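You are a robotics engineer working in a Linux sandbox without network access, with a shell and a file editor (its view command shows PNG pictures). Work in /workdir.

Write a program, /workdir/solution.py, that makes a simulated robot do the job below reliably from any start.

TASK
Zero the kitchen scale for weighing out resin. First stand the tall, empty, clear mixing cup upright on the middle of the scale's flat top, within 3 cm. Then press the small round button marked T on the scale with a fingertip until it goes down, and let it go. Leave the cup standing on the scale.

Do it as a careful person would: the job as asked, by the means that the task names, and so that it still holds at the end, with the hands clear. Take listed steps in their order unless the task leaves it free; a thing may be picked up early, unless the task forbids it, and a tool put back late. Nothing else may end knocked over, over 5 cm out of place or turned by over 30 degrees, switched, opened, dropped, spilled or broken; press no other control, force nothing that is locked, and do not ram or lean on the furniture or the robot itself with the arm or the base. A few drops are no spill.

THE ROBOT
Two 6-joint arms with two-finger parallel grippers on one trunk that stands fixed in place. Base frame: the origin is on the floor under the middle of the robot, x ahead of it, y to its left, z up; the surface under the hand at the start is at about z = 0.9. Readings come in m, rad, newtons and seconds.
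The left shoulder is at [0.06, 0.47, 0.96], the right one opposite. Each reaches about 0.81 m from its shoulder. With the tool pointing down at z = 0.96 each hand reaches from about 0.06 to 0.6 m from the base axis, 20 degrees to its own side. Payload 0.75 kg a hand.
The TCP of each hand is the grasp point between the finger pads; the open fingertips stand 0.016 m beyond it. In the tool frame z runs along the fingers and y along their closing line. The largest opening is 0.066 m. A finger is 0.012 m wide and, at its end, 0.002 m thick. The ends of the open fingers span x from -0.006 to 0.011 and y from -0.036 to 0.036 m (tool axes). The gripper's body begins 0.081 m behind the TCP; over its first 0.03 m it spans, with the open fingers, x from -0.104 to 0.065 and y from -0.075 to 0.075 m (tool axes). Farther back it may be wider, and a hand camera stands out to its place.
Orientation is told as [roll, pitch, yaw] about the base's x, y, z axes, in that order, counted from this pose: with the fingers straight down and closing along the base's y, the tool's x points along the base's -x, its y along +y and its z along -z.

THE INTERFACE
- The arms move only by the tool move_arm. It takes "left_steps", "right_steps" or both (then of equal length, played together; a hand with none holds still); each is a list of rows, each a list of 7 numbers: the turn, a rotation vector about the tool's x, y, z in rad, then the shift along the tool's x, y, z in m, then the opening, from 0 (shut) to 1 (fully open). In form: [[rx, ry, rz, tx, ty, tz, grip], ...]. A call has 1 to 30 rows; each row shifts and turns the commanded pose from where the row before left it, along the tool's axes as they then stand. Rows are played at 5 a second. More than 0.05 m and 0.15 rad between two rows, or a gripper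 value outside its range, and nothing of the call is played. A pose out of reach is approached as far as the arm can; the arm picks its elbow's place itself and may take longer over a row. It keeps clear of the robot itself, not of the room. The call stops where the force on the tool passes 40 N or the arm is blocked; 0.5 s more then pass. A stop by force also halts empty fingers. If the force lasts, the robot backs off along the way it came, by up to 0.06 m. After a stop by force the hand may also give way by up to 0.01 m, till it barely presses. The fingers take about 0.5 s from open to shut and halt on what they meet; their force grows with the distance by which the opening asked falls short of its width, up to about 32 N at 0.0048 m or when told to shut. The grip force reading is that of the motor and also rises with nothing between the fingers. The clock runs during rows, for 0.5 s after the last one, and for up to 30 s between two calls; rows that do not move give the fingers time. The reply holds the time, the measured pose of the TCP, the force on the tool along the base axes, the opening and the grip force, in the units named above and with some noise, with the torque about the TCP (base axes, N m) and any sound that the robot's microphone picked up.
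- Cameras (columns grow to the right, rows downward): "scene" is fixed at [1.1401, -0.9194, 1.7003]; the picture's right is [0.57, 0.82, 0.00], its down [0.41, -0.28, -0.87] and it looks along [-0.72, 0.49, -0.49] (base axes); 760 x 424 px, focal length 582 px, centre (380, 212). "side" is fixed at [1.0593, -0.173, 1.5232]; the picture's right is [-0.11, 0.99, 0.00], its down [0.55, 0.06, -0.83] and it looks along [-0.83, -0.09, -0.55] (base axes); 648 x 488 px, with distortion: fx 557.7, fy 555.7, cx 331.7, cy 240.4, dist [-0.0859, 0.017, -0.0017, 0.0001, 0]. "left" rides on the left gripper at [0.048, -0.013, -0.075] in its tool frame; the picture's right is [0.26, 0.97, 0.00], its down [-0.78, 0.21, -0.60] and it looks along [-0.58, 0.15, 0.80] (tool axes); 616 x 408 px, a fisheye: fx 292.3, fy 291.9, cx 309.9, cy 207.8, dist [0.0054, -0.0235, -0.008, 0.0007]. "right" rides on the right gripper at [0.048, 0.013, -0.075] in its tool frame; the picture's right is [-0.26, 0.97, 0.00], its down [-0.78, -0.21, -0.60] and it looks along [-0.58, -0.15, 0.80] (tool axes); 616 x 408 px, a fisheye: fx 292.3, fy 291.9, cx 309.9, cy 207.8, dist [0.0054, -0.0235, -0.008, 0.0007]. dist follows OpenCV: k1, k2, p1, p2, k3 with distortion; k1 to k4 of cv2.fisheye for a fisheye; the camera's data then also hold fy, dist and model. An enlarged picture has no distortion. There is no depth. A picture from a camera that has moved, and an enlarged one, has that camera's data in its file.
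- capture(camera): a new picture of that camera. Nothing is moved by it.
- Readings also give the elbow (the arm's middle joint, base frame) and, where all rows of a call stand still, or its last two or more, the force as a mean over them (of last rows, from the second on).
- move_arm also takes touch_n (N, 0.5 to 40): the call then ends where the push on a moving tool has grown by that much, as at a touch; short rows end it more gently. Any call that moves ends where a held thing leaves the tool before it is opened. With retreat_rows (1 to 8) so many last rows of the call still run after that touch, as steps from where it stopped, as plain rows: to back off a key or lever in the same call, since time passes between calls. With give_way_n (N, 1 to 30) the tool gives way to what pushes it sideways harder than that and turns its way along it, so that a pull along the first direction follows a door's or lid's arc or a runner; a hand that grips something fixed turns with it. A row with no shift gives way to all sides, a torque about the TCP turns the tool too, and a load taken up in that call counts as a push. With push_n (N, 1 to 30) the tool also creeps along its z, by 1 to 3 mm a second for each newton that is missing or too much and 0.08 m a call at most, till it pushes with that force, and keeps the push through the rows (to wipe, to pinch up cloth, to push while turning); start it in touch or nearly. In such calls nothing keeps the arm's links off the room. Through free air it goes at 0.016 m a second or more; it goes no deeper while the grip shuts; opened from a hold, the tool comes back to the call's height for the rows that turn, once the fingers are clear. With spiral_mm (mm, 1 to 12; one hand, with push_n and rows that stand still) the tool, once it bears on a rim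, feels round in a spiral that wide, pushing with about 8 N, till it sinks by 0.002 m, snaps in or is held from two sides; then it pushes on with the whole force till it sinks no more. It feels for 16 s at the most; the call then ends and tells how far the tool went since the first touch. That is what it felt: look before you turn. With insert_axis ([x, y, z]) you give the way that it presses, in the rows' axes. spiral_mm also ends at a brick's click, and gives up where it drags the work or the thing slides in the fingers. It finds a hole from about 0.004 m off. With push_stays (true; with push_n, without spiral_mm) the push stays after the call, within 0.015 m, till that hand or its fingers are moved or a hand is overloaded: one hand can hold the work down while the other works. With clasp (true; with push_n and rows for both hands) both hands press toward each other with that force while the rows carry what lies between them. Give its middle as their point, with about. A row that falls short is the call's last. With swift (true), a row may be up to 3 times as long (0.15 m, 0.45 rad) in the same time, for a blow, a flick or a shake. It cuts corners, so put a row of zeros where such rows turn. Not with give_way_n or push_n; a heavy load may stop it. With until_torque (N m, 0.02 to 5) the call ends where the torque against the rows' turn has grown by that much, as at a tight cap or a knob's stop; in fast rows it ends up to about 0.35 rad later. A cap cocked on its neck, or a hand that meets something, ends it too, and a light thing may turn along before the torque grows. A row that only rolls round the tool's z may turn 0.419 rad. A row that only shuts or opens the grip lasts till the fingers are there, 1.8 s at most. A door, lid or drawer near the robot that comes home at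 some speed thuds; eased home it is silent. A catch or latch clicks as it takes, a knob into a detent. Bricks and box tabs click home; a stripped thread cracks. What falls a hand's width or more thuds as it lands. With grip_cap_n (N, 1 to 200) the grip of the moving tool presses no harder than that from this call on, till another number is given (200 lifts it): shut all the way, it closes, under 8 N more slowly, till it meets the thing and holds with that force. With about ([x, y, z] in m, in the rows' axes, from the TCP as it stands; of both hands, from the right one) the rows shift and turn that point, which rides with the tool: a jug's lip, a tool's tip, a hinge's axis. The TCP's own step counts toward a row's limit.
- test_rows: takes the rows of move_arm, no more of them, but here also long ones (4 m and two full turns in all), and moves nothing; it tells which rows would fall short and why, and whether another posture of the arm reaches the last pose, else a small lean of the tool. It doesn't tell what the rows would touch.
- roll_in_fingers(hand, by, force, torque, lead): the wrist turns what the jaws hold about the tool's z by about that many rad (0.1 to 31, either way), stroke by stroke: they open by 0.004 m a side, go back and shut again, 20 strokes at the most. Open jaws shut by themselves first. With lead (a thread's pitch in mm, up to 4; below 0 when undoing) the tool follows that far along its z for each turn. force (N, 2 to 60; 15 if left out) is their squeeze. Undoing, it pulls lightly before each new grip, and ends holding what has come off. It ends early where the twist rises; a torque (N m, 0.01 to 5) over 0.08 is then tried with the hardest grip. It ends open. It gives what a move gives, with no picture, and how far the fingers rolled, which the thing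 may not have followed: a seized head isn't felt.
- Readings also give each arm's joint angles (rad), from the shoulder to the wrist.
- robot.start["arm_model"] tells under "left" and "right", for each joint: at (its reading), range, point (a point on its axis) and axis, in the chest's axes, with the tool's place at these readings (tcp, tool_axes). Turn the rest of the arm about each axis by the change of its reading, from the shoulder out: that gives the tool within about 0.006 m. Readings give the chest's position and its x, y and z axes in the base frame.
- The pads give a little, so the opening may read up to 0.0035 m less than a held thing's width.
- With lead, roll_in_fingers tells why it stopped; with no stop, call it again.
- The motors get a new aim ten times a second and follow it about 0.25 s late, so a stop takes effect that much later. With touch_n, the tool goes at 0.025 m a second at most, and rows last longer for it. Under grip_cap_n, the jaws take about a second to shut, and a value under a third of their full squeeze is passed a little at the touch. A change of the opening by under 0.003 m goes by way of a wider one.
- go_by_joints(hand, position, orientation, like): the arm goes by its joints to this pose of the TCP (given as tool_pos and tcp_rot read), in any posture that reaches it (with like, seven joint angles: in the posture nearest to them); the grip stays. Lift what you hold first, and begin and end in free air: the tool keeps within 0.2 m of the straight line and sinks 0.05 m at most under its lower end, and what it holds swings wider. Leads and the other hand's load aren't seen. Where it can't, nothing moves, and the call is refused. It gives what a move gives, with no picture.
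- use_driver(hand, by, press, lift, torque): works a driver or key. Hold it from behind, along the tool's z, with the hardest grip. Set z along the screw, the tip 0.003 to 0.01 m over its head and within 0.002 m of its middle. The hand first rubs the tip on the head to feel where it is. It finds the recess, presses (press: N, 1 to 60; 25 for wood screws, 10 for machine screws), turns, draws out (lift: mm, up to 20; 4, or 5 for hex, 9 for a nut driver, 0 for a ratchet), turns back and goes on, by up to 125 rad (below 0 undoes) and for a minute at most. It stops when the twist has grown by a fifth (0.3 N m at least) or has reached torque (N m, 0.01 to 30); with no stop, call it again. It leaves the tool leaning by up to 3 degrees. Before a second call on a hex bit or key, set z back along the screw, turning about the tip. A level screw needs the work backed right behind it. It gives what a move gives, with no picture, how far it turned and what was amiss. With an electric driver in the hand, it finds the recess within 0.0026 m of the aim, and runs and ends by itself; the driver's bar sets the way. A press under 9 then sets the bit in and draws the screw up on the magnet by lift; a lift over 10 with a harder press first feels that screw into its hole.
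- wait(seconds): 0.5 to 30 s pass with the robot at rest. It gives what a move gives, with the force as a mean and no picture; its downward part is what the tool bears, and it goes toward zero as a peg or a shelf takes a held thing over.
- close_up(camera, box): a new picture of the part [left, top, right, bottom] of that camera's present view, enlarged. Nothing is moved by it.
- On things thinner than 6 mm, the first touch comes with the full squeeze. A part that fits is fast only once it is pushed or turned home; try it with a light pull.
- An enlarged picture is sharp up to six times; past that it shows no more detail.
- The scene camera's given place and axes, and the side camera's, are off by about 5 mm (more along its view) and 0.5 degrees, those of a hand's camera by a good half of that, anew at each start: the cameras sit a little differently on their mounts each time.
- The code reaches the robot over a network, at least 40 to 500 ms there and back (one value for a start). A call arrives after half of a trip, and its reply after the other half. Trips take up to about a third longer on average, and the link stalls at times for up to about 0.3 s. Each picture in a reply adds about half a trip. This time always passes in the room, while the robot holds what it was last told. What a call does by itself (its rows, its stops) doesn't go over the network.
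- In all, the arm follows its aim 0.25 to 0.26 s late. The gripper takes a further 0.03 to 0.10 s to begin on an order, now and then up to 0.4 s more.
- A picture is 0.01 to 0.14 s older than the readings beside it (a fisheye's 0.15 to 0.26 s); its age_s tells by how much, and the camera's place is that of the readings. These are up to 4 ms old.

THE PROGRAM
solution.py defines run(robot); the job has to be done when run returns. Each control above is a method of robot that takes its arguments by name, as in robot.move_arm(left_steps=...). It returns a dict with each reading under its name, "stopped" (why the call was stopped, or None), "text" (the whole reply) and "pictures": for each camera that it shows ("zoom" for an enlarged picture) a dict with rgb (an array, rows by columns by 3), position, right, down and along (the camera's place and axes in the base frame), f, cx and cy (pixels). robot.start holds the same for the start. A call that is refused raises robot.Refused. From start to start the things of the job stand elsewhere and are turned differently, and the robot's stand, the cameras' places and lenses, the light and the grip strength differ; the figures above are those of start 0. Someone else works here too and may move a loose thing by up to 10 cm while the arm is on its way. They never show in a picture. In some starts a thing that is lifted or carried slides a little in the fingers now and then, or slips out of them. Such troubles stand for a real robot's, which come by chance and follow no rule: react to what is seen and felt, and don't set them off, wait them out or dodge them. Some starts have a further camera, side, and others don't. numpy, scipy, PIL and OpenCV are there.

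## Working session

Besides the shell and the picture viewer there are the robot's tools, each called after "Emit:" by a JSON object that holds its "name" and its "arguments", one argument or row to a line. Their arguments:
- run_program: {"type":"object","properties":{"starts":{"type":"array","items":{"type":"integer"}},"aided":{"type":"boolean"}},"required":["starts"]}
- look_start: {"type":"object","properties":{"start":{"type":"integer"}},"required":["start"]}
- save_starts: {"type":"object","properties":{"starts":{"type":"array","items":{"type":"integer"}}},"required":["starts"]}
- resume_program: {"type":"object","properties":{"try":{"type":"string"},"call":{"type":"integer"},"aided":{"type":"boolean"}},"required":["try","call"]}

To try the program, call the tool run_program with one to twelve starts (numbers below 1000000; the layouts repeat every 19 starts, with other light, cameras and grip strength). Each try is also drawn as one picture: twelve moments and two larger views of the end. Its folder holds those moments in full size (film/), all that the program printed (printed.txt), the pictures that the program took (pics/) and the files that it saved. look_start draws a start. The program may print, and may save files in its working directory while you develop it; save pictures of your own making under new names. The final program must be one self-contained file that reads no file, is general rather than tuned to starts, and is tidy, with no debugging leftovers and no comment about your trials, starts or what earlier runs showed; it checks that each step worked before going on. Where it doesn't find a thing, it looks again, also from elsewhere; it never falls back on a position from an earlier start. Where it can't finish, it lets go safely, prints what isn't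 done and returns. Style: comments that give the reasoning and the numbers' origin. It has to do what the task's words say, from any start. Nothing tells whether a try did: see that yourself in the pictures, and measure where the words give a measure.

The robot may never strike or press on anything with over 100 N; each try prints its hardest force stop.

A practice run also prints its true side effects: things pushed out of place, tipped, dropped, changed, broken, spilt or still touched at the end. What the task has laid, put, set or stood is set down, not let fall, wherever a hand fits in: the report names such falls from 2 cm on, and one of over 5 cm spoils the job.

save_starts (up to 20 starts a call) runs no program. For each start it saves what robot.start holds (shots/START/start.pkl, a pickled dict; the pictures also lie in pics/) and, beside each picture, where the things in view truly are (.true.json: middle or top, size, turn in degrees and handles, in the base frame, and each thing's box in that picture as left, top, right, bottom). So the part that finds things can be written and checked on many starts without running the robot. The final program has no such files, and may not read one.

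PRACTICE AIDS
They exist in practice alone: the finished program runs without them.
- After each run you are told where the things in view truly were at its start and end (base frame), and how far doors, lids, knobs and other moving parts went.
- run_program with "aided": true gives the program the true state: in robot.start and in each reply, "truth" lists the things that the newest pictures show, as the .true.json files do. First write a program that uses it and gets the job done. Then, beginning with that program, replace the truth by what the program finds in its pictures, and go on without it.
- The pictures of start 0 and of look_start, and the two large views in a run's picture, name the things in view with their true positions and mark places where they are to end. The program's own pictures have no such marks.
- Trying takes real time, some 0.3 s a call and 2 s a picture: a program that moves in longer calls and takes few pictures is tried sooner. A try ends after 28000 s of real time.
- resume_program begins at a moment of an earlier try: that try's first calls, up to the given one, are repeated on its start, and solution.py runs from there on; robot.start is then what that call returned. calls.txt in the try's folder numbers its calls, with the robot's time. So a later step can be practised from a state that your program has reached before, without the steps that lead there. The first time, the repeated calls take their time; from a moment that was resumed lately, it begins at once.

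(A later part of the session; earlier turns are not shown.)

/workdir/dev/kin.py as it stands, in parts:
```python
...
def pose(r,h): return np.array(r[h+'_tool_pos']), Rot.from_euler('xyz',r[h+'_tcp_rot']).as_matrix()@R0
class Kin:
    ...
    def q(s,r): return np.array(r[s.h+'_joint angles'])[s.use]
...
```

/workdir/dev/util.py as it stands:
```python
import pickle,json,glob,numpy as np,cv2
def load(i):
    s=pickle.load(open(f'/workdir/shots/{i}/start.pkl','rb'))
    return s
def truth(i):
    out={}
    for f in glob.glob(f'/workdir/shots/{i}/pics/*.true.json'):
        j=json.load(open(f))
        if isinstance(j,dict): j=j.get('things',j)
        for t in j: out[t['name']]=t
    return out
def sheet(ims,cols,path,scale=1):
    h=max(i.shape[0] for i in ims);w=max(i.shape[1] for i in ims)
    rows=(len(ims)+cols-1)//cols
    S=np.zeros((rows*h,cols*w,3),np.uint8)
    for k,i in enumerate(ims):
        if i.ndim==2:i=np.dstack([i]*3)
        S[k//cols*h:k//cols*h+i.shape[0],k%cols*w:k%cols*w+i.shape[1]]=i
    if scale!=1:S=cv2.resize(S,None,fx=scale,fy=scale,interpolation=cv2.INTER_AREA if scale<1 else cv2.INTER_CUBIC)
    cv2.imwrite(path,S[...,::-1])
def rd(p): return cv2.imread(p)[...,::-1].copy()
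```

Emit:
{"name": "save_starts", "arguments": {
  "starts": [39,40,41,42,43,44,45,46,47,48,49,50,51,52,53,54,55,56,57,58]
}}

```text
shots/39: start.pkl, pics/000_scene.true.json, pics/000_right.true.json, pics/000_left.true.json, pics/000_side.true.json
shots/40: start.pkl, pics/000_scene.true.json, pics/000_right.true.json, pics/000_left.true.json, pics/000_side.true.json
shots/41: start.pkl, pics/000_scene.true.json, pics/000_right.true.json, pics/000_left.true.json, pics/000_side.true.json
shots/42: start.pkl, pics/000_scene.true.json, pics/000_right.true.json, pics/000_left.true.json, pics/000_side.true.json
shots/43: start.pkl, pics/000_scene.true.json, pics/000_right.true.json, pics/000_left.true.json, pics/000_side.true.json
shots/44: start.pkl, pics/000_scene.true.json, pics/000_right.true.json, pics/000_left.true.json, pics/000_side.true.json
shots/45: start.pkl, pics/000_scene.true.json, pics/000_right.true.json, pics/000_left.true.json, pics/000_side.true.json
shots/46: start.pkl, pics/000_scene.true.json, pics/000_right.true.json, pics/000_left.true.json, pics/000_side.true.json
shots/47: start.pkl, pics/000_scene.true.json, pics/000_right.true.json, pics/000_left.true.json, pics/000_side.true.json
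shots/48: start.pkl, pics/000_scene.true.json, pics/000_right.true.json, pics/000_left.true.json, pics/000_side.true.json
shots/49: start.pkl, pics/000_scene.true.json, pics/000_right.true.json, pics/000_left.true.json, pics/000_side.true.json
shots/50: start.pkl, pics/000_scene.true.json, pics/000_right.true.json, pics/000_left.true.json, pics/000_side.true.json
shots/51: start.pkl, pics/000_scene.true.json, pics/000_right.true.json, pics/000_left.true.json, pics/000_side.true.json
shots/52: start.pkl, pics/000_scene.true.json, pics/000_right.true.json, pics/000_left.true.json, pics/000_side.true.json
shots/53: start.pkl, pics/000_scene.true.json, pics/000_right.true.json, pics/000_left.true.json, pics/000_side.true.json
shots/54: start.pkl, pics/000_scene.true.json, pics/000_right.true.json, pics/000_left.true.json, pics/000_side.true.json
shots/55: start.pkl, pics/000_scene.true.json, pics/000_right.true.json, pics/000_left.true.json, pics/000_side.true.json
shots/56: start.pkl, pics/000_scene.true.json, pics/000_right.true.json, pics/000_left.true.json, pics/000_side.true.json
shots/57: start.pkl, pics/000_scene.true.json, pics/000_right.true.json, pics/000_left.true.json, pics/000_side.true.json
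shots/58: start.pkl, pics/000_scene.true.json, pics/000_right.true.json, pics/000_left.true.json, pics/000_side.true.json
```

```bash
cd /workdir/dev; python3 -c "
from util import *; from kin import *
np.set_printoptions(precision=1,suppress=True,linewidth=200)
for f in sorted(glob.glob('../runs/00[6-9]*/log.pkl')):
  log,J=pickle.load(open(f,'rb'))
  for h in ('right','left'):
    j=[x for x in J if x[0]==h][:15]
    qc=np.array([x[1] for x in j]);qm=np.array([x[2] for x in j]);q=np.array([x[3] for x in j])
    o=(qc-q)[1:]*1000; d=np.diff(q,axis=0)
    P=np.array([np.median(o[d[:,k]>.01,k]) for k in range(6)]);M=np.array([np.median(o[d[:,k]<-.01,k]) for k in range(6)])
    res=np.where(d>.01,o-P,np.where(d<-.01,o-M,np.nan))
    print(f[8:19],h,'bias',(P+M)/2,'play',(P-M)/2,'sd',np.nanstd(res,0),'model',abs(qm-q).max(0)*1000,[x[6] for x in J if x[6]])
print(np.c_[o,d*1000,q[1:,1:3]*1000].round(0))
"
```

```text
006_start23 right bias [ -1.9 -16.7  -6.6   2.4  -5.6  -1.5] play [ 2.5 14.7  9.1  3.1  4.   1. ] sd [1.6 2.4 1.9 3.  3.4 3.6] model [2.1 2.3 2.  2.6 2.3 3.9] []
006_start23 left bias [  0.4 -17.7  -7.1  -1.3  -1.8   2.3] play [ 2.  14.8  9.3  0.9  4.4  0.2] sd [1.9 2.7 3.5 3.  5.  4.1] model [1.8 1.6 2.3 3.4 2.5 3.1] []
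006_start31 right bias [ -0.2 -18.3  -6.2   2.4  -2.2   0.8] play [ 2.7 17.1 10.4  1.8  3.2  2.5] sd [2.2 2.4 2.6 4.3 3.6 5.4] model [1.5 1.1 2.3 2.7 2.  2.5] []
006_start31 left bias [  0.4 -15.5  -8.3   0.5  -2.1  -1.6] play [ 2.6 16.2  9.4  2.4  3.6  2.8] sd [2.3 2.9 3.9 4.  3.8 4.7] model [1.7 2.  2.5 3.  1.9 3.3] []
006_start43 right bias [ -0.7 -17.2  -6.8   2.2  -0.5  -0.4] play [ 2.5 18.3 10.6  4.2  4.1  4.5] sd [2.3 4.8 5.2 3.6 5.5 4.3] model [1.6 1.7 2.9 1.6 4.  3.5] []
006_start43 left bias [ -0.8 -14.5  -8.    1.8   0.2  -3. ] play [ 2.4 11.7  8.7  3.   6.2  2.1] sd [3.6 3.3 4.2 4.9 4.3 6.5] model [2.1 1.5 1.7 2.7 2.6 2.9] []
[[    4.   -27.     1.     3.    -7.    -1.   185.  -302.   667.  -112. -1012.   138.  -288.  2004.]
 [    0.    -1.   -17.     0.     8.     0.  -162.   185.  -274.   136.   267.  -206.  -103.  1730.]
 [    1.   -25.     0.    -6.    -5.    11.   -60.  -105.   131.  -106.  -109.   140.  -208.  1861.]
 [    2.    -3.   -20.     4.     1.    -6.   152.   285.  -234.   133.   -66.  -106.    77.  1627.]
 [   -7.     1.   -23.    -2.     9.    -3.  -113.    68.  -109.     5.     7.   -67.   145.  1518.]
 [   -3.   -30.     2.    11.    -3.    -9.    84.  -365.   528.    54.  -286.   -35.  -220.  2046.]
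 [   -4.    -3.   -14.    -3.     5.     3.    -2.    86.  -248.   -65.   386.    61.  -134.  1798.]
 [   -4.    -4.   -12.     6.    -9.    -4.   -65.   260.  -196.    44.  -130.   -47.   126.  1602.]
 [   -8.    -5.   -16.    -1.     7.    -3.  -122.    59.  -159.   -72.   107.    75.   185.  1443.]
 [    2.   -36.     4.    -1.    -6.    -2.   307.  -291.   379.  -144.  -173.   130.  -106.  1822.]
 [   -2.    -2.   -26.     4.    13.     9.  -195.   363.  -555.    85.   381.    -9.   257.  1267.]
 [    4.   -23.    -2.   -15.   -14.    19.   -21.  -370.   632.  -146.  -505.    89.  -113.  1899.]
 [   -6.   -26.    -6.     6.     3.    -7.   -47.   -95.    71.   289.    77.  -412.  -208.  1970.]
 [    1.    -6.   -11.     3.    -0.    -1.   132.    28.  -129.  -124.   213.   277.  -180.  1841.]]
```

```bash
cd /workdir/dev; cat > vision.py <<'E'
import cv2
import numpy as np
from dataclasses import dataclass
from scipy.ndimage import gaussian_filter, maximum_filter
from scipy.optimize import least_squares
from scipy.spatial.transform import Rotation

UP = np.array([0.0, 0.0, 1.0])
BENCH_Z = 0.9
CUP_HEIGHT = 0.094
RIM_RADIUS = 0.0358
SCALE_HALF = np.array([0.11, 0.085])
SCALE_CORNER = 0.018
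SCALE_Z = BENCH_Z + 0.018
DISPLAY = np.array([-0.086, 0.0, 0.0])
DISPLAY_HALF = np.array([0.012, 0.03])
BUTTON = np.array([-0.086, -0.055, 0.003])
BUTTON_RADIUS = 0.009


def turn(rotvec):
    return Rotation.from_rotvec(rotvec).as_matrix()


def unit(v):
    return v / (np.linalg.norm(v, axis=-1, keepdims=True) + 1e-12)


@dataclass
class Sighting:
    pos: np.ndarray
    rot: np.ndarray
    support: float = 0.0


def circle(radius, count, centre=(0, 0, 0)):
    a = np.arange(count) * 2 * np.pi / count
    out = np.column_stack([np.cos(a), np.sin(a), 0 * a])
    return np.hstack([centre + radius * out, np.cross(UP, out)])


def rectangle(half, inset, count, centre=(0, 0, 0)):
    sides = []
    for i in (0, 1):
        along, across = np.eye(3)[i], np.eye(3)[1 - i]
        for sign in (1, -1):
            for s in np.linspace(-1, 1, count):
                sides.append([*(centre + along * s * (half[i] - inset) + across * sign * half[1 - i]), *along])
    return np.array(sides)


RIM = circle(RIM_RADIUS, 72)
PLATE = rectangle(SCALE_HALF, SCALE_CORNER, 24)
PANEL = np.vstack([rectangle(DISPLAY_HALF, 0.002, 8, DISPLAY), circle(BUTTON_RADIUS, 24, BUTTON * [1, 1, .5])])
SCALE = np.vstack([PLATE, PANEL])


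class View:
    def __init__(self, picture):
        self.rgb = np.asarray(picture["rgb"])
        self.log = np.log(self.rgb.astype(np.float32) + 15)
        self.pos = np.array(picture["position"], float)
        axes = np.column_stack([picture[k] for k in ("right", "down", "along")])
        self.rot = Rotation.from_matrix(axes).as_matrix()
        self.focal = np.array([picture["f"], picture.get("fy", picture["f"])])
        self.centre = np.array([picture["cx"], picture["cy"]]) - 0.5
        self.model, self.dist = picture.get("model"), picture.get("dist")

    def project(self, points):
        x, y, z = np.moveaxis((points - self.pos) @ self.rot, -1, 0)
        off_axis = np.hypot(x, y) + 1e-12
        angle = np.arctan2(off_axis, z)
        if self.model == "fisheye":
            gain = angle * np.polyval([*self.dist[::-1], 1], angle ** 2) / off_axis
            u, v = x * gain, y * gain
        else:
            u, v = x / np.maximum(z, 1e-3), y / np.maximum(z, 1e-3)
            if self.dist is not None:
                k1, k2, p1, p2, k3 = self.dist
                r2 = u * u + v * v
                gain = np.polyval([k3, k2, k1, 1], r2)
                u, v = (u * gain + 2 * p1 * u * v + p2 * (r2 + 2 * u * u),
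                        v * gain + 2 * p2 * u * v + p1 * (r2 + 2 * v * v))
        pixels = np.stack([u, v], -1) * self.focal + self.centre
        return np.where((angle < 1.08)[..., None], pixels, -1e4)

    def shows(self, pixels):
        return np.all((pixels >= 2) & (pixels <= np.array(self.log.shape[1::-1]) - 3), axis=-1)

    def pixels_per_m(self, point):
        return self.focal[0] / np.linalg.norm(point - self.pos)

    def blurred(self, sigma):
        return cv2.GaussianBlur(self.log, (0, 0), sigma)


def sample(image, pixels):
    return cv2.remap(image, pixels.astype(np.float32), None, cv2.INTER_LINEAR, borderMode=cv2.BORDER_REPLICATE)


def plan_view(view, centre, half, cell, rot=np.eye(3)):
    x, y = np.meshgrid(*(np.arange(-h, h, cell) for h in half), indexing="ij")
    points = centre + np.dstack([x, y, 0 * x]) @ rot.T
    pixels = view.project(points)
    image = sample(view.blurred(max(0.3, 0.4 * cell * view.pixels_per_m(centre))), pixels)
    return points, image, view.shows(pixels)


def paleness(image):
    return image[..., 2] - PALE * image[..., 0]
PALE=.5

def line_score(field, shape, yaw, cell):
    rot = turn(UP * yaw)
    cells = np.rint((shape[:, :3] @ rot.T)[:, :2] / cell).astype(int)
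    tangents = shape[:, 3:] @ rot.T
    pad = np.abs(cells).max()
    padded = np.pad(field, pad)
    total = np.zeros(field.shape, np.complex64)
    for (i, j), (tx, ty, _) in zip(cells + pad, tangents):
        total -= padded[i:i + field.shape[0], j:j + field.shape[1]] * np.complex64((tx - 1j * ty) ** 2)
    return total.real / len(shape)


def peaks(score, points, count):
    i, j = np.nonzero(score == maximum_filter(score, 9))
    best = np.argsort(-score[i, j])[:count]
    return [(score[i[k], j[k]], points[i[k], j[k]]) for k in best]


EPS=.012
def rim_candidates(view, centre, half, count=3, rot=np.eye(3)):
    cell = 0.0018
    points, image, shown = plan_view(view, centre, np.add(half, RIM_RADIUS), cell, rot)
    pale = paleness(image)
    xx, yy, xy = (gaussian_filter(pale, 1.0, order=o) for o in ((2, 0), (0, 2), (1, 1)))
    ridge = -(xx - yy + 2j * xy) * (xx + yy < 0) * shown
    score = line_score(ridge / (np.abs(ridge) + EPS), RIM, 0, cell)
    return [Sighting(p, rot, s) for s, p in peaks(score, points, count)]


def scale_candidates(view, centre, half, yaws):
    cell = 0.004
    points, image, shown = plan_view(view, centre, np.add(half, 0.14), cell)
    slope = sum(g * gaussian_filter(image, (0.8, 0.8, 0), order=o) for g, o in ((1, (1, 0, 0)), (1j, (0, 1, 0))))
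    edge = (slope ** 2).sum(-1) * shown
    edge = (edge / (np.abs(edge) + 0.06 ** 2)).astype(np.complex64)
    grey = (np.clip((0.35 - image[..., 0] + image[..., 2]) / 0.15, 0, 1) * shown + 0.5 * ~shown).astype(np.float32)
    inside = cv2.blur(grey, (30, 30))
    found = []
    for yaw in yaws:
        score = line_score(edge, PLATE, yaw, cell) * inside
        found += [Sighting(p, turn(UP * yaw), s) for s, p in peaks(score, points, 1)]
    return found


def strongest(sightings, count, apart):
    kept = []
    for s in sorted(sightings, key=lambda s: -s.support):
        if all(np.linalg.norm(s.pos - k.pos) > apart for k in kept):
            kept.append(s)
    return kept[:count]


def fit(view, shape, guess, slack, reaches):
    thin = shape is RIM
    density = view.pixels_per_m(guess.pos)
    sigma = max(1.0, 0.0006 * density)
    image = view.blurred(sigma)

    def outline(x, lead=0.0):
        return view.project(guess.pos + x[:3] + (shape[:, :3] + lead * shape[:, 3:]) @ (turn(x[3:]) @ guess.rot).T)

    x = np.zeros(6)
    for reach in reaches:
        reach = max(3.0, reach * density)
        pixels = outline(x)
        along = unit(outline(x, 0.001) - pixels)
        across = along[:, ::-1] * [1, -1]
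        offsets = np.linspace(-reach, reach, 61)
        line = pixels[:, None] + offsets[:, None] * across[:, None]

        def profile(shift):
            return sum(sample(image, line + sigma * (shift * across + k * along)[:, None]) for k in (-2, 0, 2)) / 3

        if thin:
            left, mid, right = (paleness(profile(s)) for s in (-2.5, 0, 2.5))
            response = mid - np.maximum(left, right)
        else:
            response = np.linalg.norm(profile(1) - profile(-1), axis=-1) / 3
        best = np.argmax(response * (1 - 0.3 * (offsets / reach) ** 2), axis=1)
        hits = line[np.arange(len(best)), best]
        usable = view.shows(hits) & (response.max(axis=1) > MINR)
        tolerance = max(0.8, reach / 5)

        def misses(x):
            return ((outline(x) - hits) * across).sum(-1) / tolerance

        def cost(x):
            miss = misses(x)[usable]
            return np.r_[np.sign(miss) * np.sqrt(np.log1p(miss ** 2)), x[:3] / 0.015, x[3:] / slack]

        x = least_squares(cost, x, x_scale=[0.002] * 3 + [0.02] * 3, max_nfev=20).x
    s = Sighting(guess.pos + x[:3], turn(x[3:]) @ guess.rot)
    s.hit = usable & (np.abs(misses(x)) < 1.2)
    s.support = s.hit.mean()
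    s.resp = np.median(response.max(1))
    return s
MINR=.02
E
cat > t1.py <<'E'
from util import *; from vision import *; import time,sys
from multiprocessing import Pool
def one(i):
    s=load(i);T=truth(i);cup=np.array(T['mixing cup']['centre']);sc=np.array(T['kitchen scale']['centre']); out=[]
    for c in ('scene','side'):
        if c not in s['pictures']: print(i,'no side'); continue
        v=View(s['pictures'][c]); t=time.time()
        C=rim_candidates(v,np.array([.48,0,.994]),[.3,.7],5); t1=time.time()
        S=strongest(scale_candidates(v,np.array([.48,0,.918]),[.3,.7],np.radians(np.arange(-90,90,3))),3,.03)
        dc=[np.linalg.norm((k.pos-cup)[:2]) for k in C]; ds=[np.linalg.norm((k.pos-sc)[:2]) for k in S]
        out.append((i,c,int(np.argmin(dc)),min(dc),C[np.argmin(dc)].support,max(k.support for k,d in zip(C,dc) if d>min(dc)),int(np.argmin(ds)),min(ds),S[0].support,S[1].support,t1-t,time.time()-t1,np.linalg.norm((C[np.argmin(dc)].pos-cup-S[0].pos+sc)[:2])))
    return out
if __name__=='__main__':
    R=sum(Pool(2).map(one,range(59)),[])
    for r in R:
        if r[2] or r[6] or r[3]>.025 or r[7]>.025 or r[4]<r[5]*1.3: print(r[:2],np.round(r[2:],3))
    for c in ('scene','side'): print(np.percentile([r[2:] for r in R if r[1]==c],[0,50,90,100],axis=0).round(3))
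E
export OMP_NUM_THREADS=1; python3 - <<'E'
open('/workdir/dev/util.py','a').write("np.set_printoptions(suppress=True,linewidth=200,precision=3)\n")
E
python3 t1.py
```

```text
(1, 'scene') [0.    0.016 0.819 0.34  2.    0.013 0.845 0.401 0.124 0.876 0.006]
(7, 'side') [2.    0.013 0.371 0.402 0.    0.01  0.979 0.506 0.135 0.985 0.002]
(13, 'side') [1.    0.01  0.392 0.436 0.    0.008 0.818 0.454 0.116 0.805 0.005]
(18, 'scene') [0.    0.018 0.409 0.332 0.    0.003 0.639 0.55  0.131 1.031 0.015]
(25, 'side') [0.    0.005 0.371 0.317 0.    0.002 0.95  0.453 0.136 1.006 0.003]
(38, 'scene') [0.    0.016 0.824 0.312 2.    0.016 0.859 0.486 0.114 0.91  0.002]
(57, 'scene') [0.    0.024 0.499 0.273 0.    0.028 0.889 0.46  0.125 0.974 0.004]
[[0.    0.002 0.409 0.24  0.    0.002 0.558 0.4   0.087 0.702 0.001]
 [0.    0.009 0.68  0.308 0.    0.011 0.889 0.522 0.12  0.903 0.003]
 [0.    0.016 0.82  0.351 0.    0.018 0.976 0.595 0.131 1.    0.006]
 [0.    0.024 0.886 0.457 2.    0.028 0.983 0.638 0.186 1.045 0.015]]
[[0.    0.001 0.371 0.248 0.    0.    0.675 0.387 0.09  0.646 0.   ]
 [0.    0.005 0.683 0.31  0.    0.006 0.873 0.511 0.127 0.905 0.003]
 [0.    0.011 0.773 0.352 0.    0.011 0.979 0.603 0.139 1.013 0.005]
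 [2.    0.018 0.842 0.436 0.    0.017 0.984 0.639 0.149 1.052 0.007]]
```

```bash
cd /workdir/dev; cat >> vision.py <<'E'

def find_cup(view, near, half, hand):
    heights = np.arange(-0.021, 0.022, 0.003) if hand else [0.0]
    guesses = [g for dz in heights for g in rim_candidates(view, near + UP * dz, half)]
    slack = 0.1 if hand else 0.015
    fits = [fit(view, RIM, g, slack, (0.005, 0.003, 0.0015)) for g in strongest(guesses, 4, 0.008)]
    return max(fits, key=lambda s: s.support)

def find_scale(view, near, half, yaws, hand):
    heights = np.arange(-0.02, 0.021, 0.01) if hand else [0.0]
    guesses = [g for dz in heights for g in scale_candidates(view, near + UP * dz, half, yaws)]
    slack = np.array([0.1, 0.1, 0.3] if hand else [0.015, 0.015, 0.3])
    fits = []
    for g in strongest(guesses, 3, 0.015):
        plate = fit(view, PLATE, g, slack, (0.015, 0.006))
        for flip in (0, np.pi):
            fits.append(fit(view, SCALE, Sighting(plate.pos, plate.rot @ turn(UP * flip)), slack, (0.005, 0.003, 0.0015)))
    return max(fits, key=lambda s: s.support), fits
E
cat > t2.py <<'E'
from util import *; from vision import *; from kin import pose; import time,sys
def draw(v,s,shape,im):
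    uv=v.project(s.pos+shape[:,:3]@s.rot.T)
    for p,h in zip(uv,s.hit): cv2.circle(im,(int(round(p[0])),int(round(p[1]))),1,(0,255,0) if h else (255,0,0),-1)
if __name__=='__main__':
  ims=[]
  for f in sorted(glob.glob('../runs/006*/log.pkl')):
    log,J=pickle.load(open(f,'rb')); T={t['name']:t for t in log[0][1]['truth']}
    cup=np.array(T['mixing cup']['centre']);cup[2]=.994;sc=np.array(T['kitchen scale']['centre']);sc[2]=.918
    for n,r in log[1:]:
        (h,p),=r['pictures'].items(); v=View(p); t=time.time(); tcp=pose(r['read'],h)[0]
        if 'cup' in n: s=find_cup(v,cup,[.12,.12],True); sh=RIM; extra=''; tr=cup
        else:
            s,fs=find_scale(v,sc,[.05,.05],np.radians(np.arange(-6,15,3)),True); sh=SCALE; tr=sc
            extra=((tcp+turn(UP*np.radians(4))@s.rot.T@(s.pos-tcp)-sc)*1000).round(1),np.round([x.support for x in fs],2)
        print(n,round(s.support,2),round(s.resp,2),((s.pos-tr)*1000).round(1),np.degrees(Rotation.from_matrix(s.rot).as_rotvec()).round(1),round(time.time()-t,1),*extra)
        im=v.rgb.copy(); draw(v,s,sh,im); ims.append(im)
  sheet([ims[i] for i in (0,2,3,4,5,6,9,11,12)],3,'a.png',.9)
E
python3 t2.py
```

```text
cup far 1.0 0.16 [-1.6 -1.7 -4.3] [-0.5 -1.3  0. ] 0.3
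cup near 0.99 0.19 [ 1.  -3.5 -5.1] [-0.9 -0.7  0. ] 0.3
cup near 0.86 0.2 [ 1.3 -4.4 -4.4] [-0.8 -0.4  0. ] 0.4
scale 0.82 0.11 [ -9.1 -19.1   0.1] [-2.5  1.1  2. ] 0.5 [-2.8 -9.6 -3.1] [0.82 0.57 0.34 0.33 0.36 0.32]
btn far 0.49 0.09 [-20.3 -21.8   3.7] [ 0.7 -0.3  1.9] 0.6 [-19.5 -20.4   3.8] [0.47 0.39 0.49 0.39 0.48 0.4 ]
btn near 0.57 0.08 [ 12.6  -2.  -32.7] [-11.4   6.6 179.1] 0.6 [-172.1 -101.6  -41.2] [0.46 0.57 0.25 0.35 0.36 0.44]
btn far 0.49 0.03 [  8.7   2.8 -38.8] [  12.2   -6.1 -178.2] 0.5 [-208.6    6.1  -54.1] [0.47 0.49 0.48 0.45 0.47 0.39]
cup far 0.99 0.16 [-0.1  2.1 11.4] [ 0.1 -4.2 -0. ] 0.3
cup near 0.9 0.17 [-2.9  2.8  8.1] [-0.4 -3.4 -0. ] 0.3
cup near 0.86 0.16 [-3.1  1.7  7.5] [-0.7 -2.9  0. ] 0.4
scale 0.84 0.13 [ 2.5  6.  -5.2] [ 2.1 -0.5  6.5] 0.5 [-1.3 -3.8 -3.7] [0.84 0.55 0.83 0.53 0.42 0.34]
btn far 0.84 0.15 [ 0.9  8.1 -2.8] [ 1.8 -0.8  6.4] 0.4 [-1.3 -3.  -4.7] [0.84 0.54 0.84 0.54 0.84 0.53]
btn near 0.57 0.14 [-2.9  1.8 -2. ] [ 1.6 -1.6  5.5] 0.6 [-3.5 -2.4 -5.9] [0.57 0.39 0.26 0.26 0.31 0.3 ]
btn far 0.64 0.14 [0.5 8.1 0.3] [-2.1 -2.1  5.8] 0.6 [-5.5  9.9 -4.3] [0.64 0.47 0.41 0.4  0.49 0.49]
cup far 0.97 0.13 [ -4.3 -17.6  -9.8] [-2.3  1.6 -0. ] 0.3
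cup near 0.9 0.18 [ -1.2 -12.3  -6.2] [-2.5  2.8  0. ] 0.3
cup near 0.88 0.15 [ -0.6 -11.5  -5.4] [-2.7  3.4  0.1] 0.3
scale 0.88 0.13 [ -5.1 -14.6   4.4] [-2.  -0.3  2. ] 0.5 [-3.6 -6.2  1.5] [0.88 0.52 0.88 0.53 0.88 0.52]
btn far 0.81 0.14 [ -6.3 -17.    3.6] [-1.7 -0.1  1.9] 0.4 [-6.3 -7.1  2.8] [0.81 0.52 0.81 0.51 0.8  0.52]
btn near 0.43 0.04 [ 12.3  -0.2 -13.9] [   5.    -4.2 -178.6] 0.6 [-186.8 -110.1  -17.2] [0.27 0.32 0.37 0.43 0.26 0.28]
btn far 0.76 0.14 [ -5.9 -16.8   3.1] [-0.6 -0.   2.1] 0.5 [ -5.5 -10.8   2.9] [0.76 0.45 0.56 0.45 0.76 0.45]
```

View /workdir/dev/a.png

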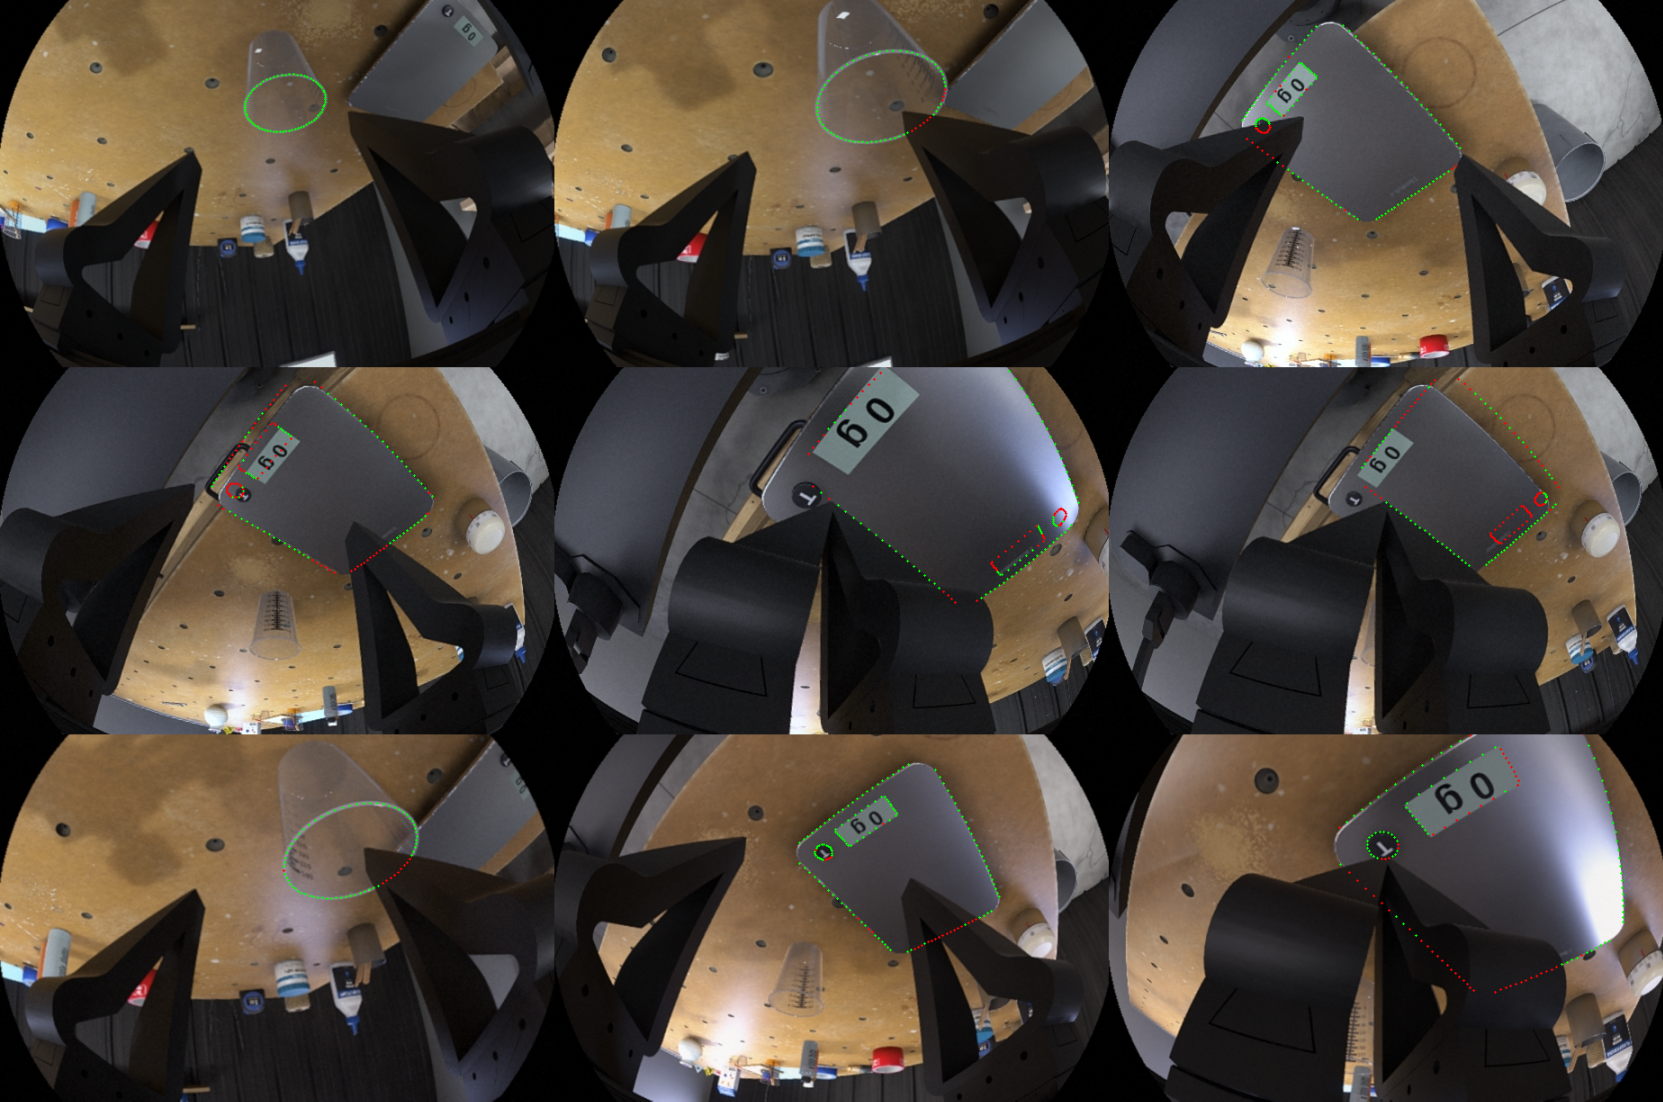

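```bash
cd /workdir/dev; cat > t3.py <<'E'
from util import *; from vision import *; from kin import pose
FING=np.array([[.006,0,.016],[-.006,0,.016],[-.02,0,-.06],[.016,.02,-.032],[-.02,.03,-.07],[.02,.03,-.06]])
KNUCK=np.array([[.02,0.003,-.035],[.02,.03,-.035],[.024,.036,-.05],[-.02,.06,-.08],[-.02,0,-.08]])
ims=[]
log,J=pickle.load(open('../runs/006_start31/log.pkl','rb')); l2=pickle.load(open('../runs/002_start0/log.pkl','rb'))
items=[(log[2][1]['pictures']['right'],log[2][1]['read'],'right'),(log[5][1]['pictures']['left'],log[5][1]['read'],'left'),(log[7][1]['pictures']['left'],log[7][1]['read'],'left'),(l2[-4][1]['pictures']['right'],l2[-5][1],'right')]
for pic,r,h in items:
    v=View(pic); p,R=pose(r,h); w=r[h+'_width']; im=(255*(v.rgb/255)**.5).astype(np.uint8)
    print(R.T@(v.pos-p)*1000)
    for s in (1,-1):
        for F in (FING,KNUCK):
            P=(F+[0,w/2,0])*[1,s,1]
            for a in P:
                for b in P:
                    for q in v.project(p+np.linspace(a,b,30)@R.T): cv2.circle(im,(int(q[0]),int(q[1])),0,(0,255,0) if F is FING else (255,0,0),-1)
    ims.append(im)
sheet(ims,2,'a.png',1.2)
E
python3 t3.py
```

```text
[ 47.937  12.453 -73.214]
[ 48.641 -12.478 -74.064]
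[ 48.445 -12.312 -74.071]
[ 48.569  14.631 -73.37 ]
```

View /workdir/dev/a.png

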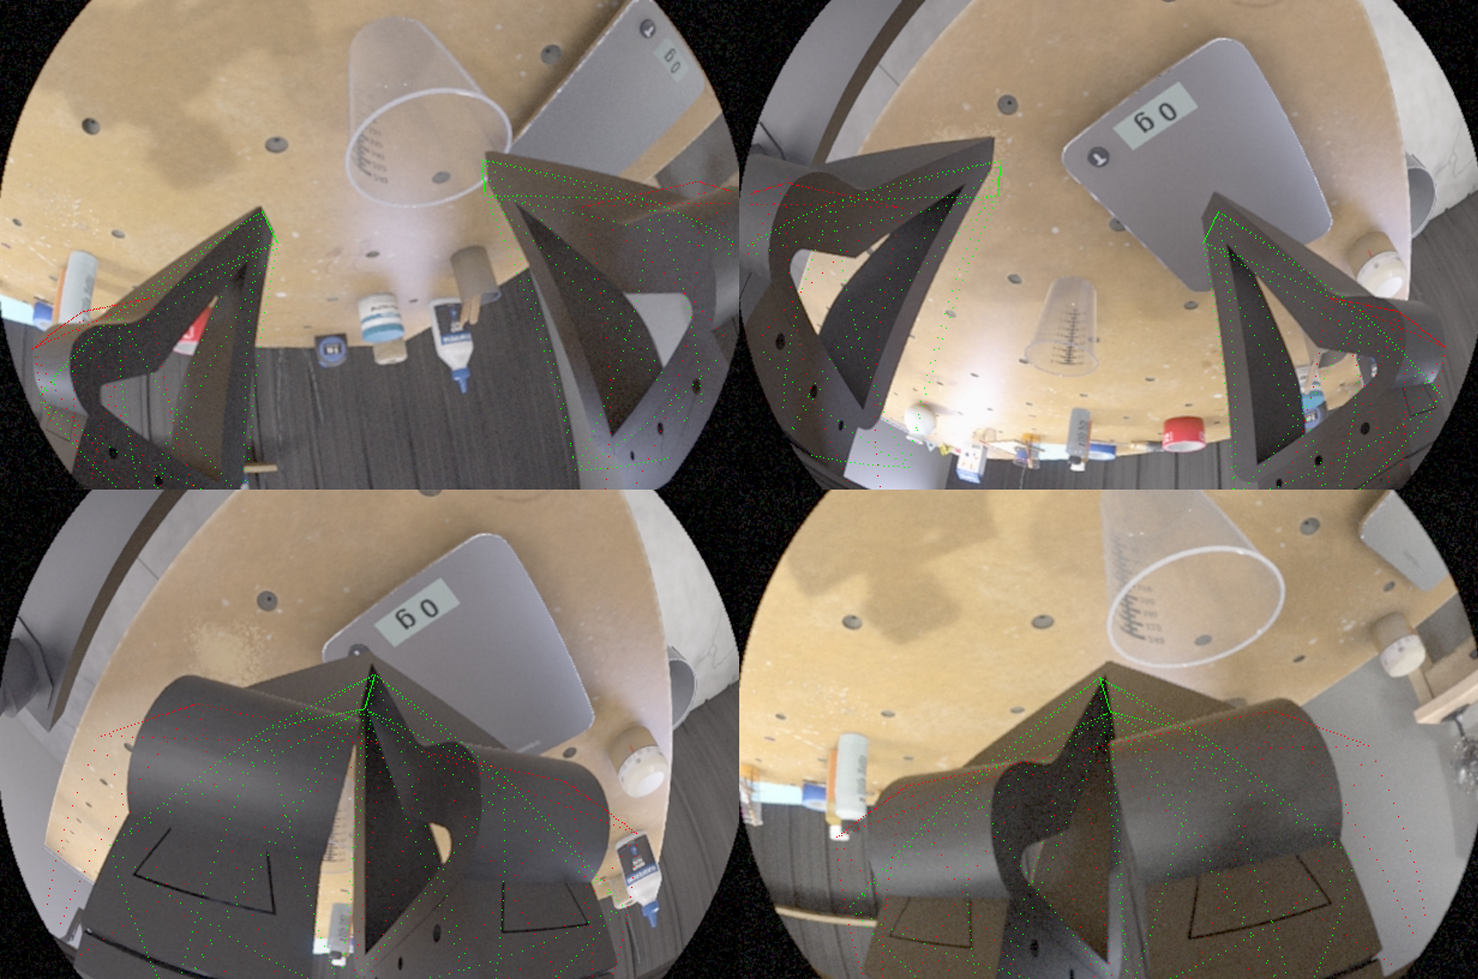

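```bash
cd /workdir/dev; cat > t4.py <<'E'
from util import *; from vision import *; from kin import pose
from scipy.optimize import minimize
def edges(m,w):
    # outer edge on the +x face, tip edge, inner edge on the -x face
    A=np.linspace([.011+m[0],m[1],-.02],[.011,m[2],.016],10)[:-1]; a=np.tile(unit(A[1]-A[0]),(len(A),1))
    C=np.linspace([.011,0,.016],[m[3],0,.016],6)[1:-1]; c=np.tile([-1,0,0],(len(C),1))
    B=np.linspace([m[3],0,.016],[m[4],0,-.02],10)[1:]; b=np.tile(unit(B[1]-B[0]),(len(B),1))
    P=np.vstack([A,C,B])+[0,w/2+m[5],0]; T=np.vstack([a,c,b])
    return np.vstack([P,P*[1,-1,1]]),np.vstack([T,-T*[1,-1,1]])
def score(v,img,p,R,P,T,D,gap):
    uv=v.project(p+(P[None]+D[:,None])@R.T); u0=v.project(p+P@R.T); t=unit(v.project(p+(P+T*.001)@R.T)-u0); n=t[:,::-1]*[1,-1]
    return np.clip(sample(img,uv-gap*n)-sample(img,uv+gap*n),0,.8).mean(1)
def grid(r,n): a=np.linspace(-r,r,n); return np.stack(np.meshgrid(a,a,a),-1).reshape(-1,3)
items=[]
for i in range(59):
    s=load(i)
    for h in ('left','right'):
        v=View(s['pictures'][h]); items.append((v,v.blurred(1.5)[...,0].copy(),*pose(s,h)))
m=np.array([0,.018,.002,-.001,-.008,0])
for it in range(4):
    P,T=edges(m,.066); Ds=[];Sc=[]
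    for x in items:
        d=np.zeros(3)
        for r,gap in ((.012,5),(.003,2),(.001,1)):
            G=d+grid(r,11); s=score(*x,P,T,G,gap); d=G[s.argmax()]
        Ds.append(d);Sc.append(s.max())
    Ds=np.array(Ds); print(m*1000,'L',Ds[::2].mean(0)*1000,'R',Ds[1::2].mean(0)*1000,Ds.std(0)*1000,abs(Ds).max(0)*1000,np.percentile(Sc,[0,10,50]))
    for gap in (4,1.5):
        m=minimize(lambda m:-sum(score(*x,*edges(m/1000,.066),d[None],gap)[0] for x,d in zip(items[:30],Ds)),m*1000,method='Nelder-Mead',options=dict(maxfev=250,initial_simplex=np.vstack([m*1000,m*1000+np.eye(6)*1.5]))).x/1000
ims=[]
for (v,img,p,R),d in list(zip(items,Ds))[:2]:
    im=(255*(v.rgb/255)**.5).astype(np.uint8)
    for q in v.project(p+(P+d)@R.T): cv2.circle(im,(int(q[0]),int(q[1])),1,(0,255,0),-1)
    ims.append(im)
sheet(ims,2,'a.png')
E
python3 t4.py
```

```text
[ 0. 18.  2. -1. -8.  0.] L [-0.573 -1.105 -0.922] R [-0.278  0.742  0.203] [2.708 2.387 3.082] [10.2  7.6  9.6] [0.221 0.242 0.286]
[ 3.388 22.674 -3.779 -0.939 -7.35  -0.134] L [-0.614 -1.169 -1.119] R [-0.339  0.834 -0.231] [2.749 2.427 2.961] [10.6  7.6  8.4] [0.325 0.358 0.409]
[ 3.799 21.815 -3.672 -0.89  -7.26  -0.162] L [-0.651 -1.18  -1.237] R [-0.38   0.854 -0.38 ] [2.741 2.427 2.948] [10.6  7.6  8.2] [0.328 0.362 0.41 ]
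[ 3.452 23.278 -3.702 -0.829 -7.11  -0.224] L [-0.671 -1.169 -1.329] R [-0.376  0.861 -0.508] [2.74  2.431 2.935] [10.6  7.6  8.2] [0.327 0.36  0.413]
```

View /workdir/dev/a.png

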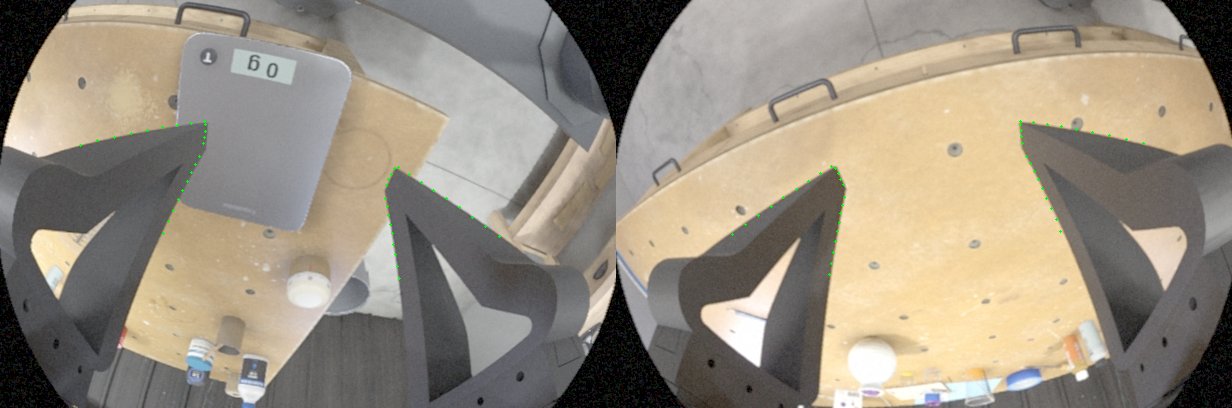

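```bash
cd /workdir/dev; python3 -c "
from util import *
log=pickle.load(open(f'../runs/003_start0/log.pkl','rb'))
ims=[]
for n,r in log[1:]:
    for c,p in r['pictures'].items():
        im=cv2.resize(p['rgb'],(616,408)); cv2.putText(im,n,(10,30),0,1,(255,255,0),2); ims.append(im)
sheet([ims[i] for i in (2,4,5,9,13,14,16,17,19)],3,f'a.png',.75)
"
```

```text
(no output)
```

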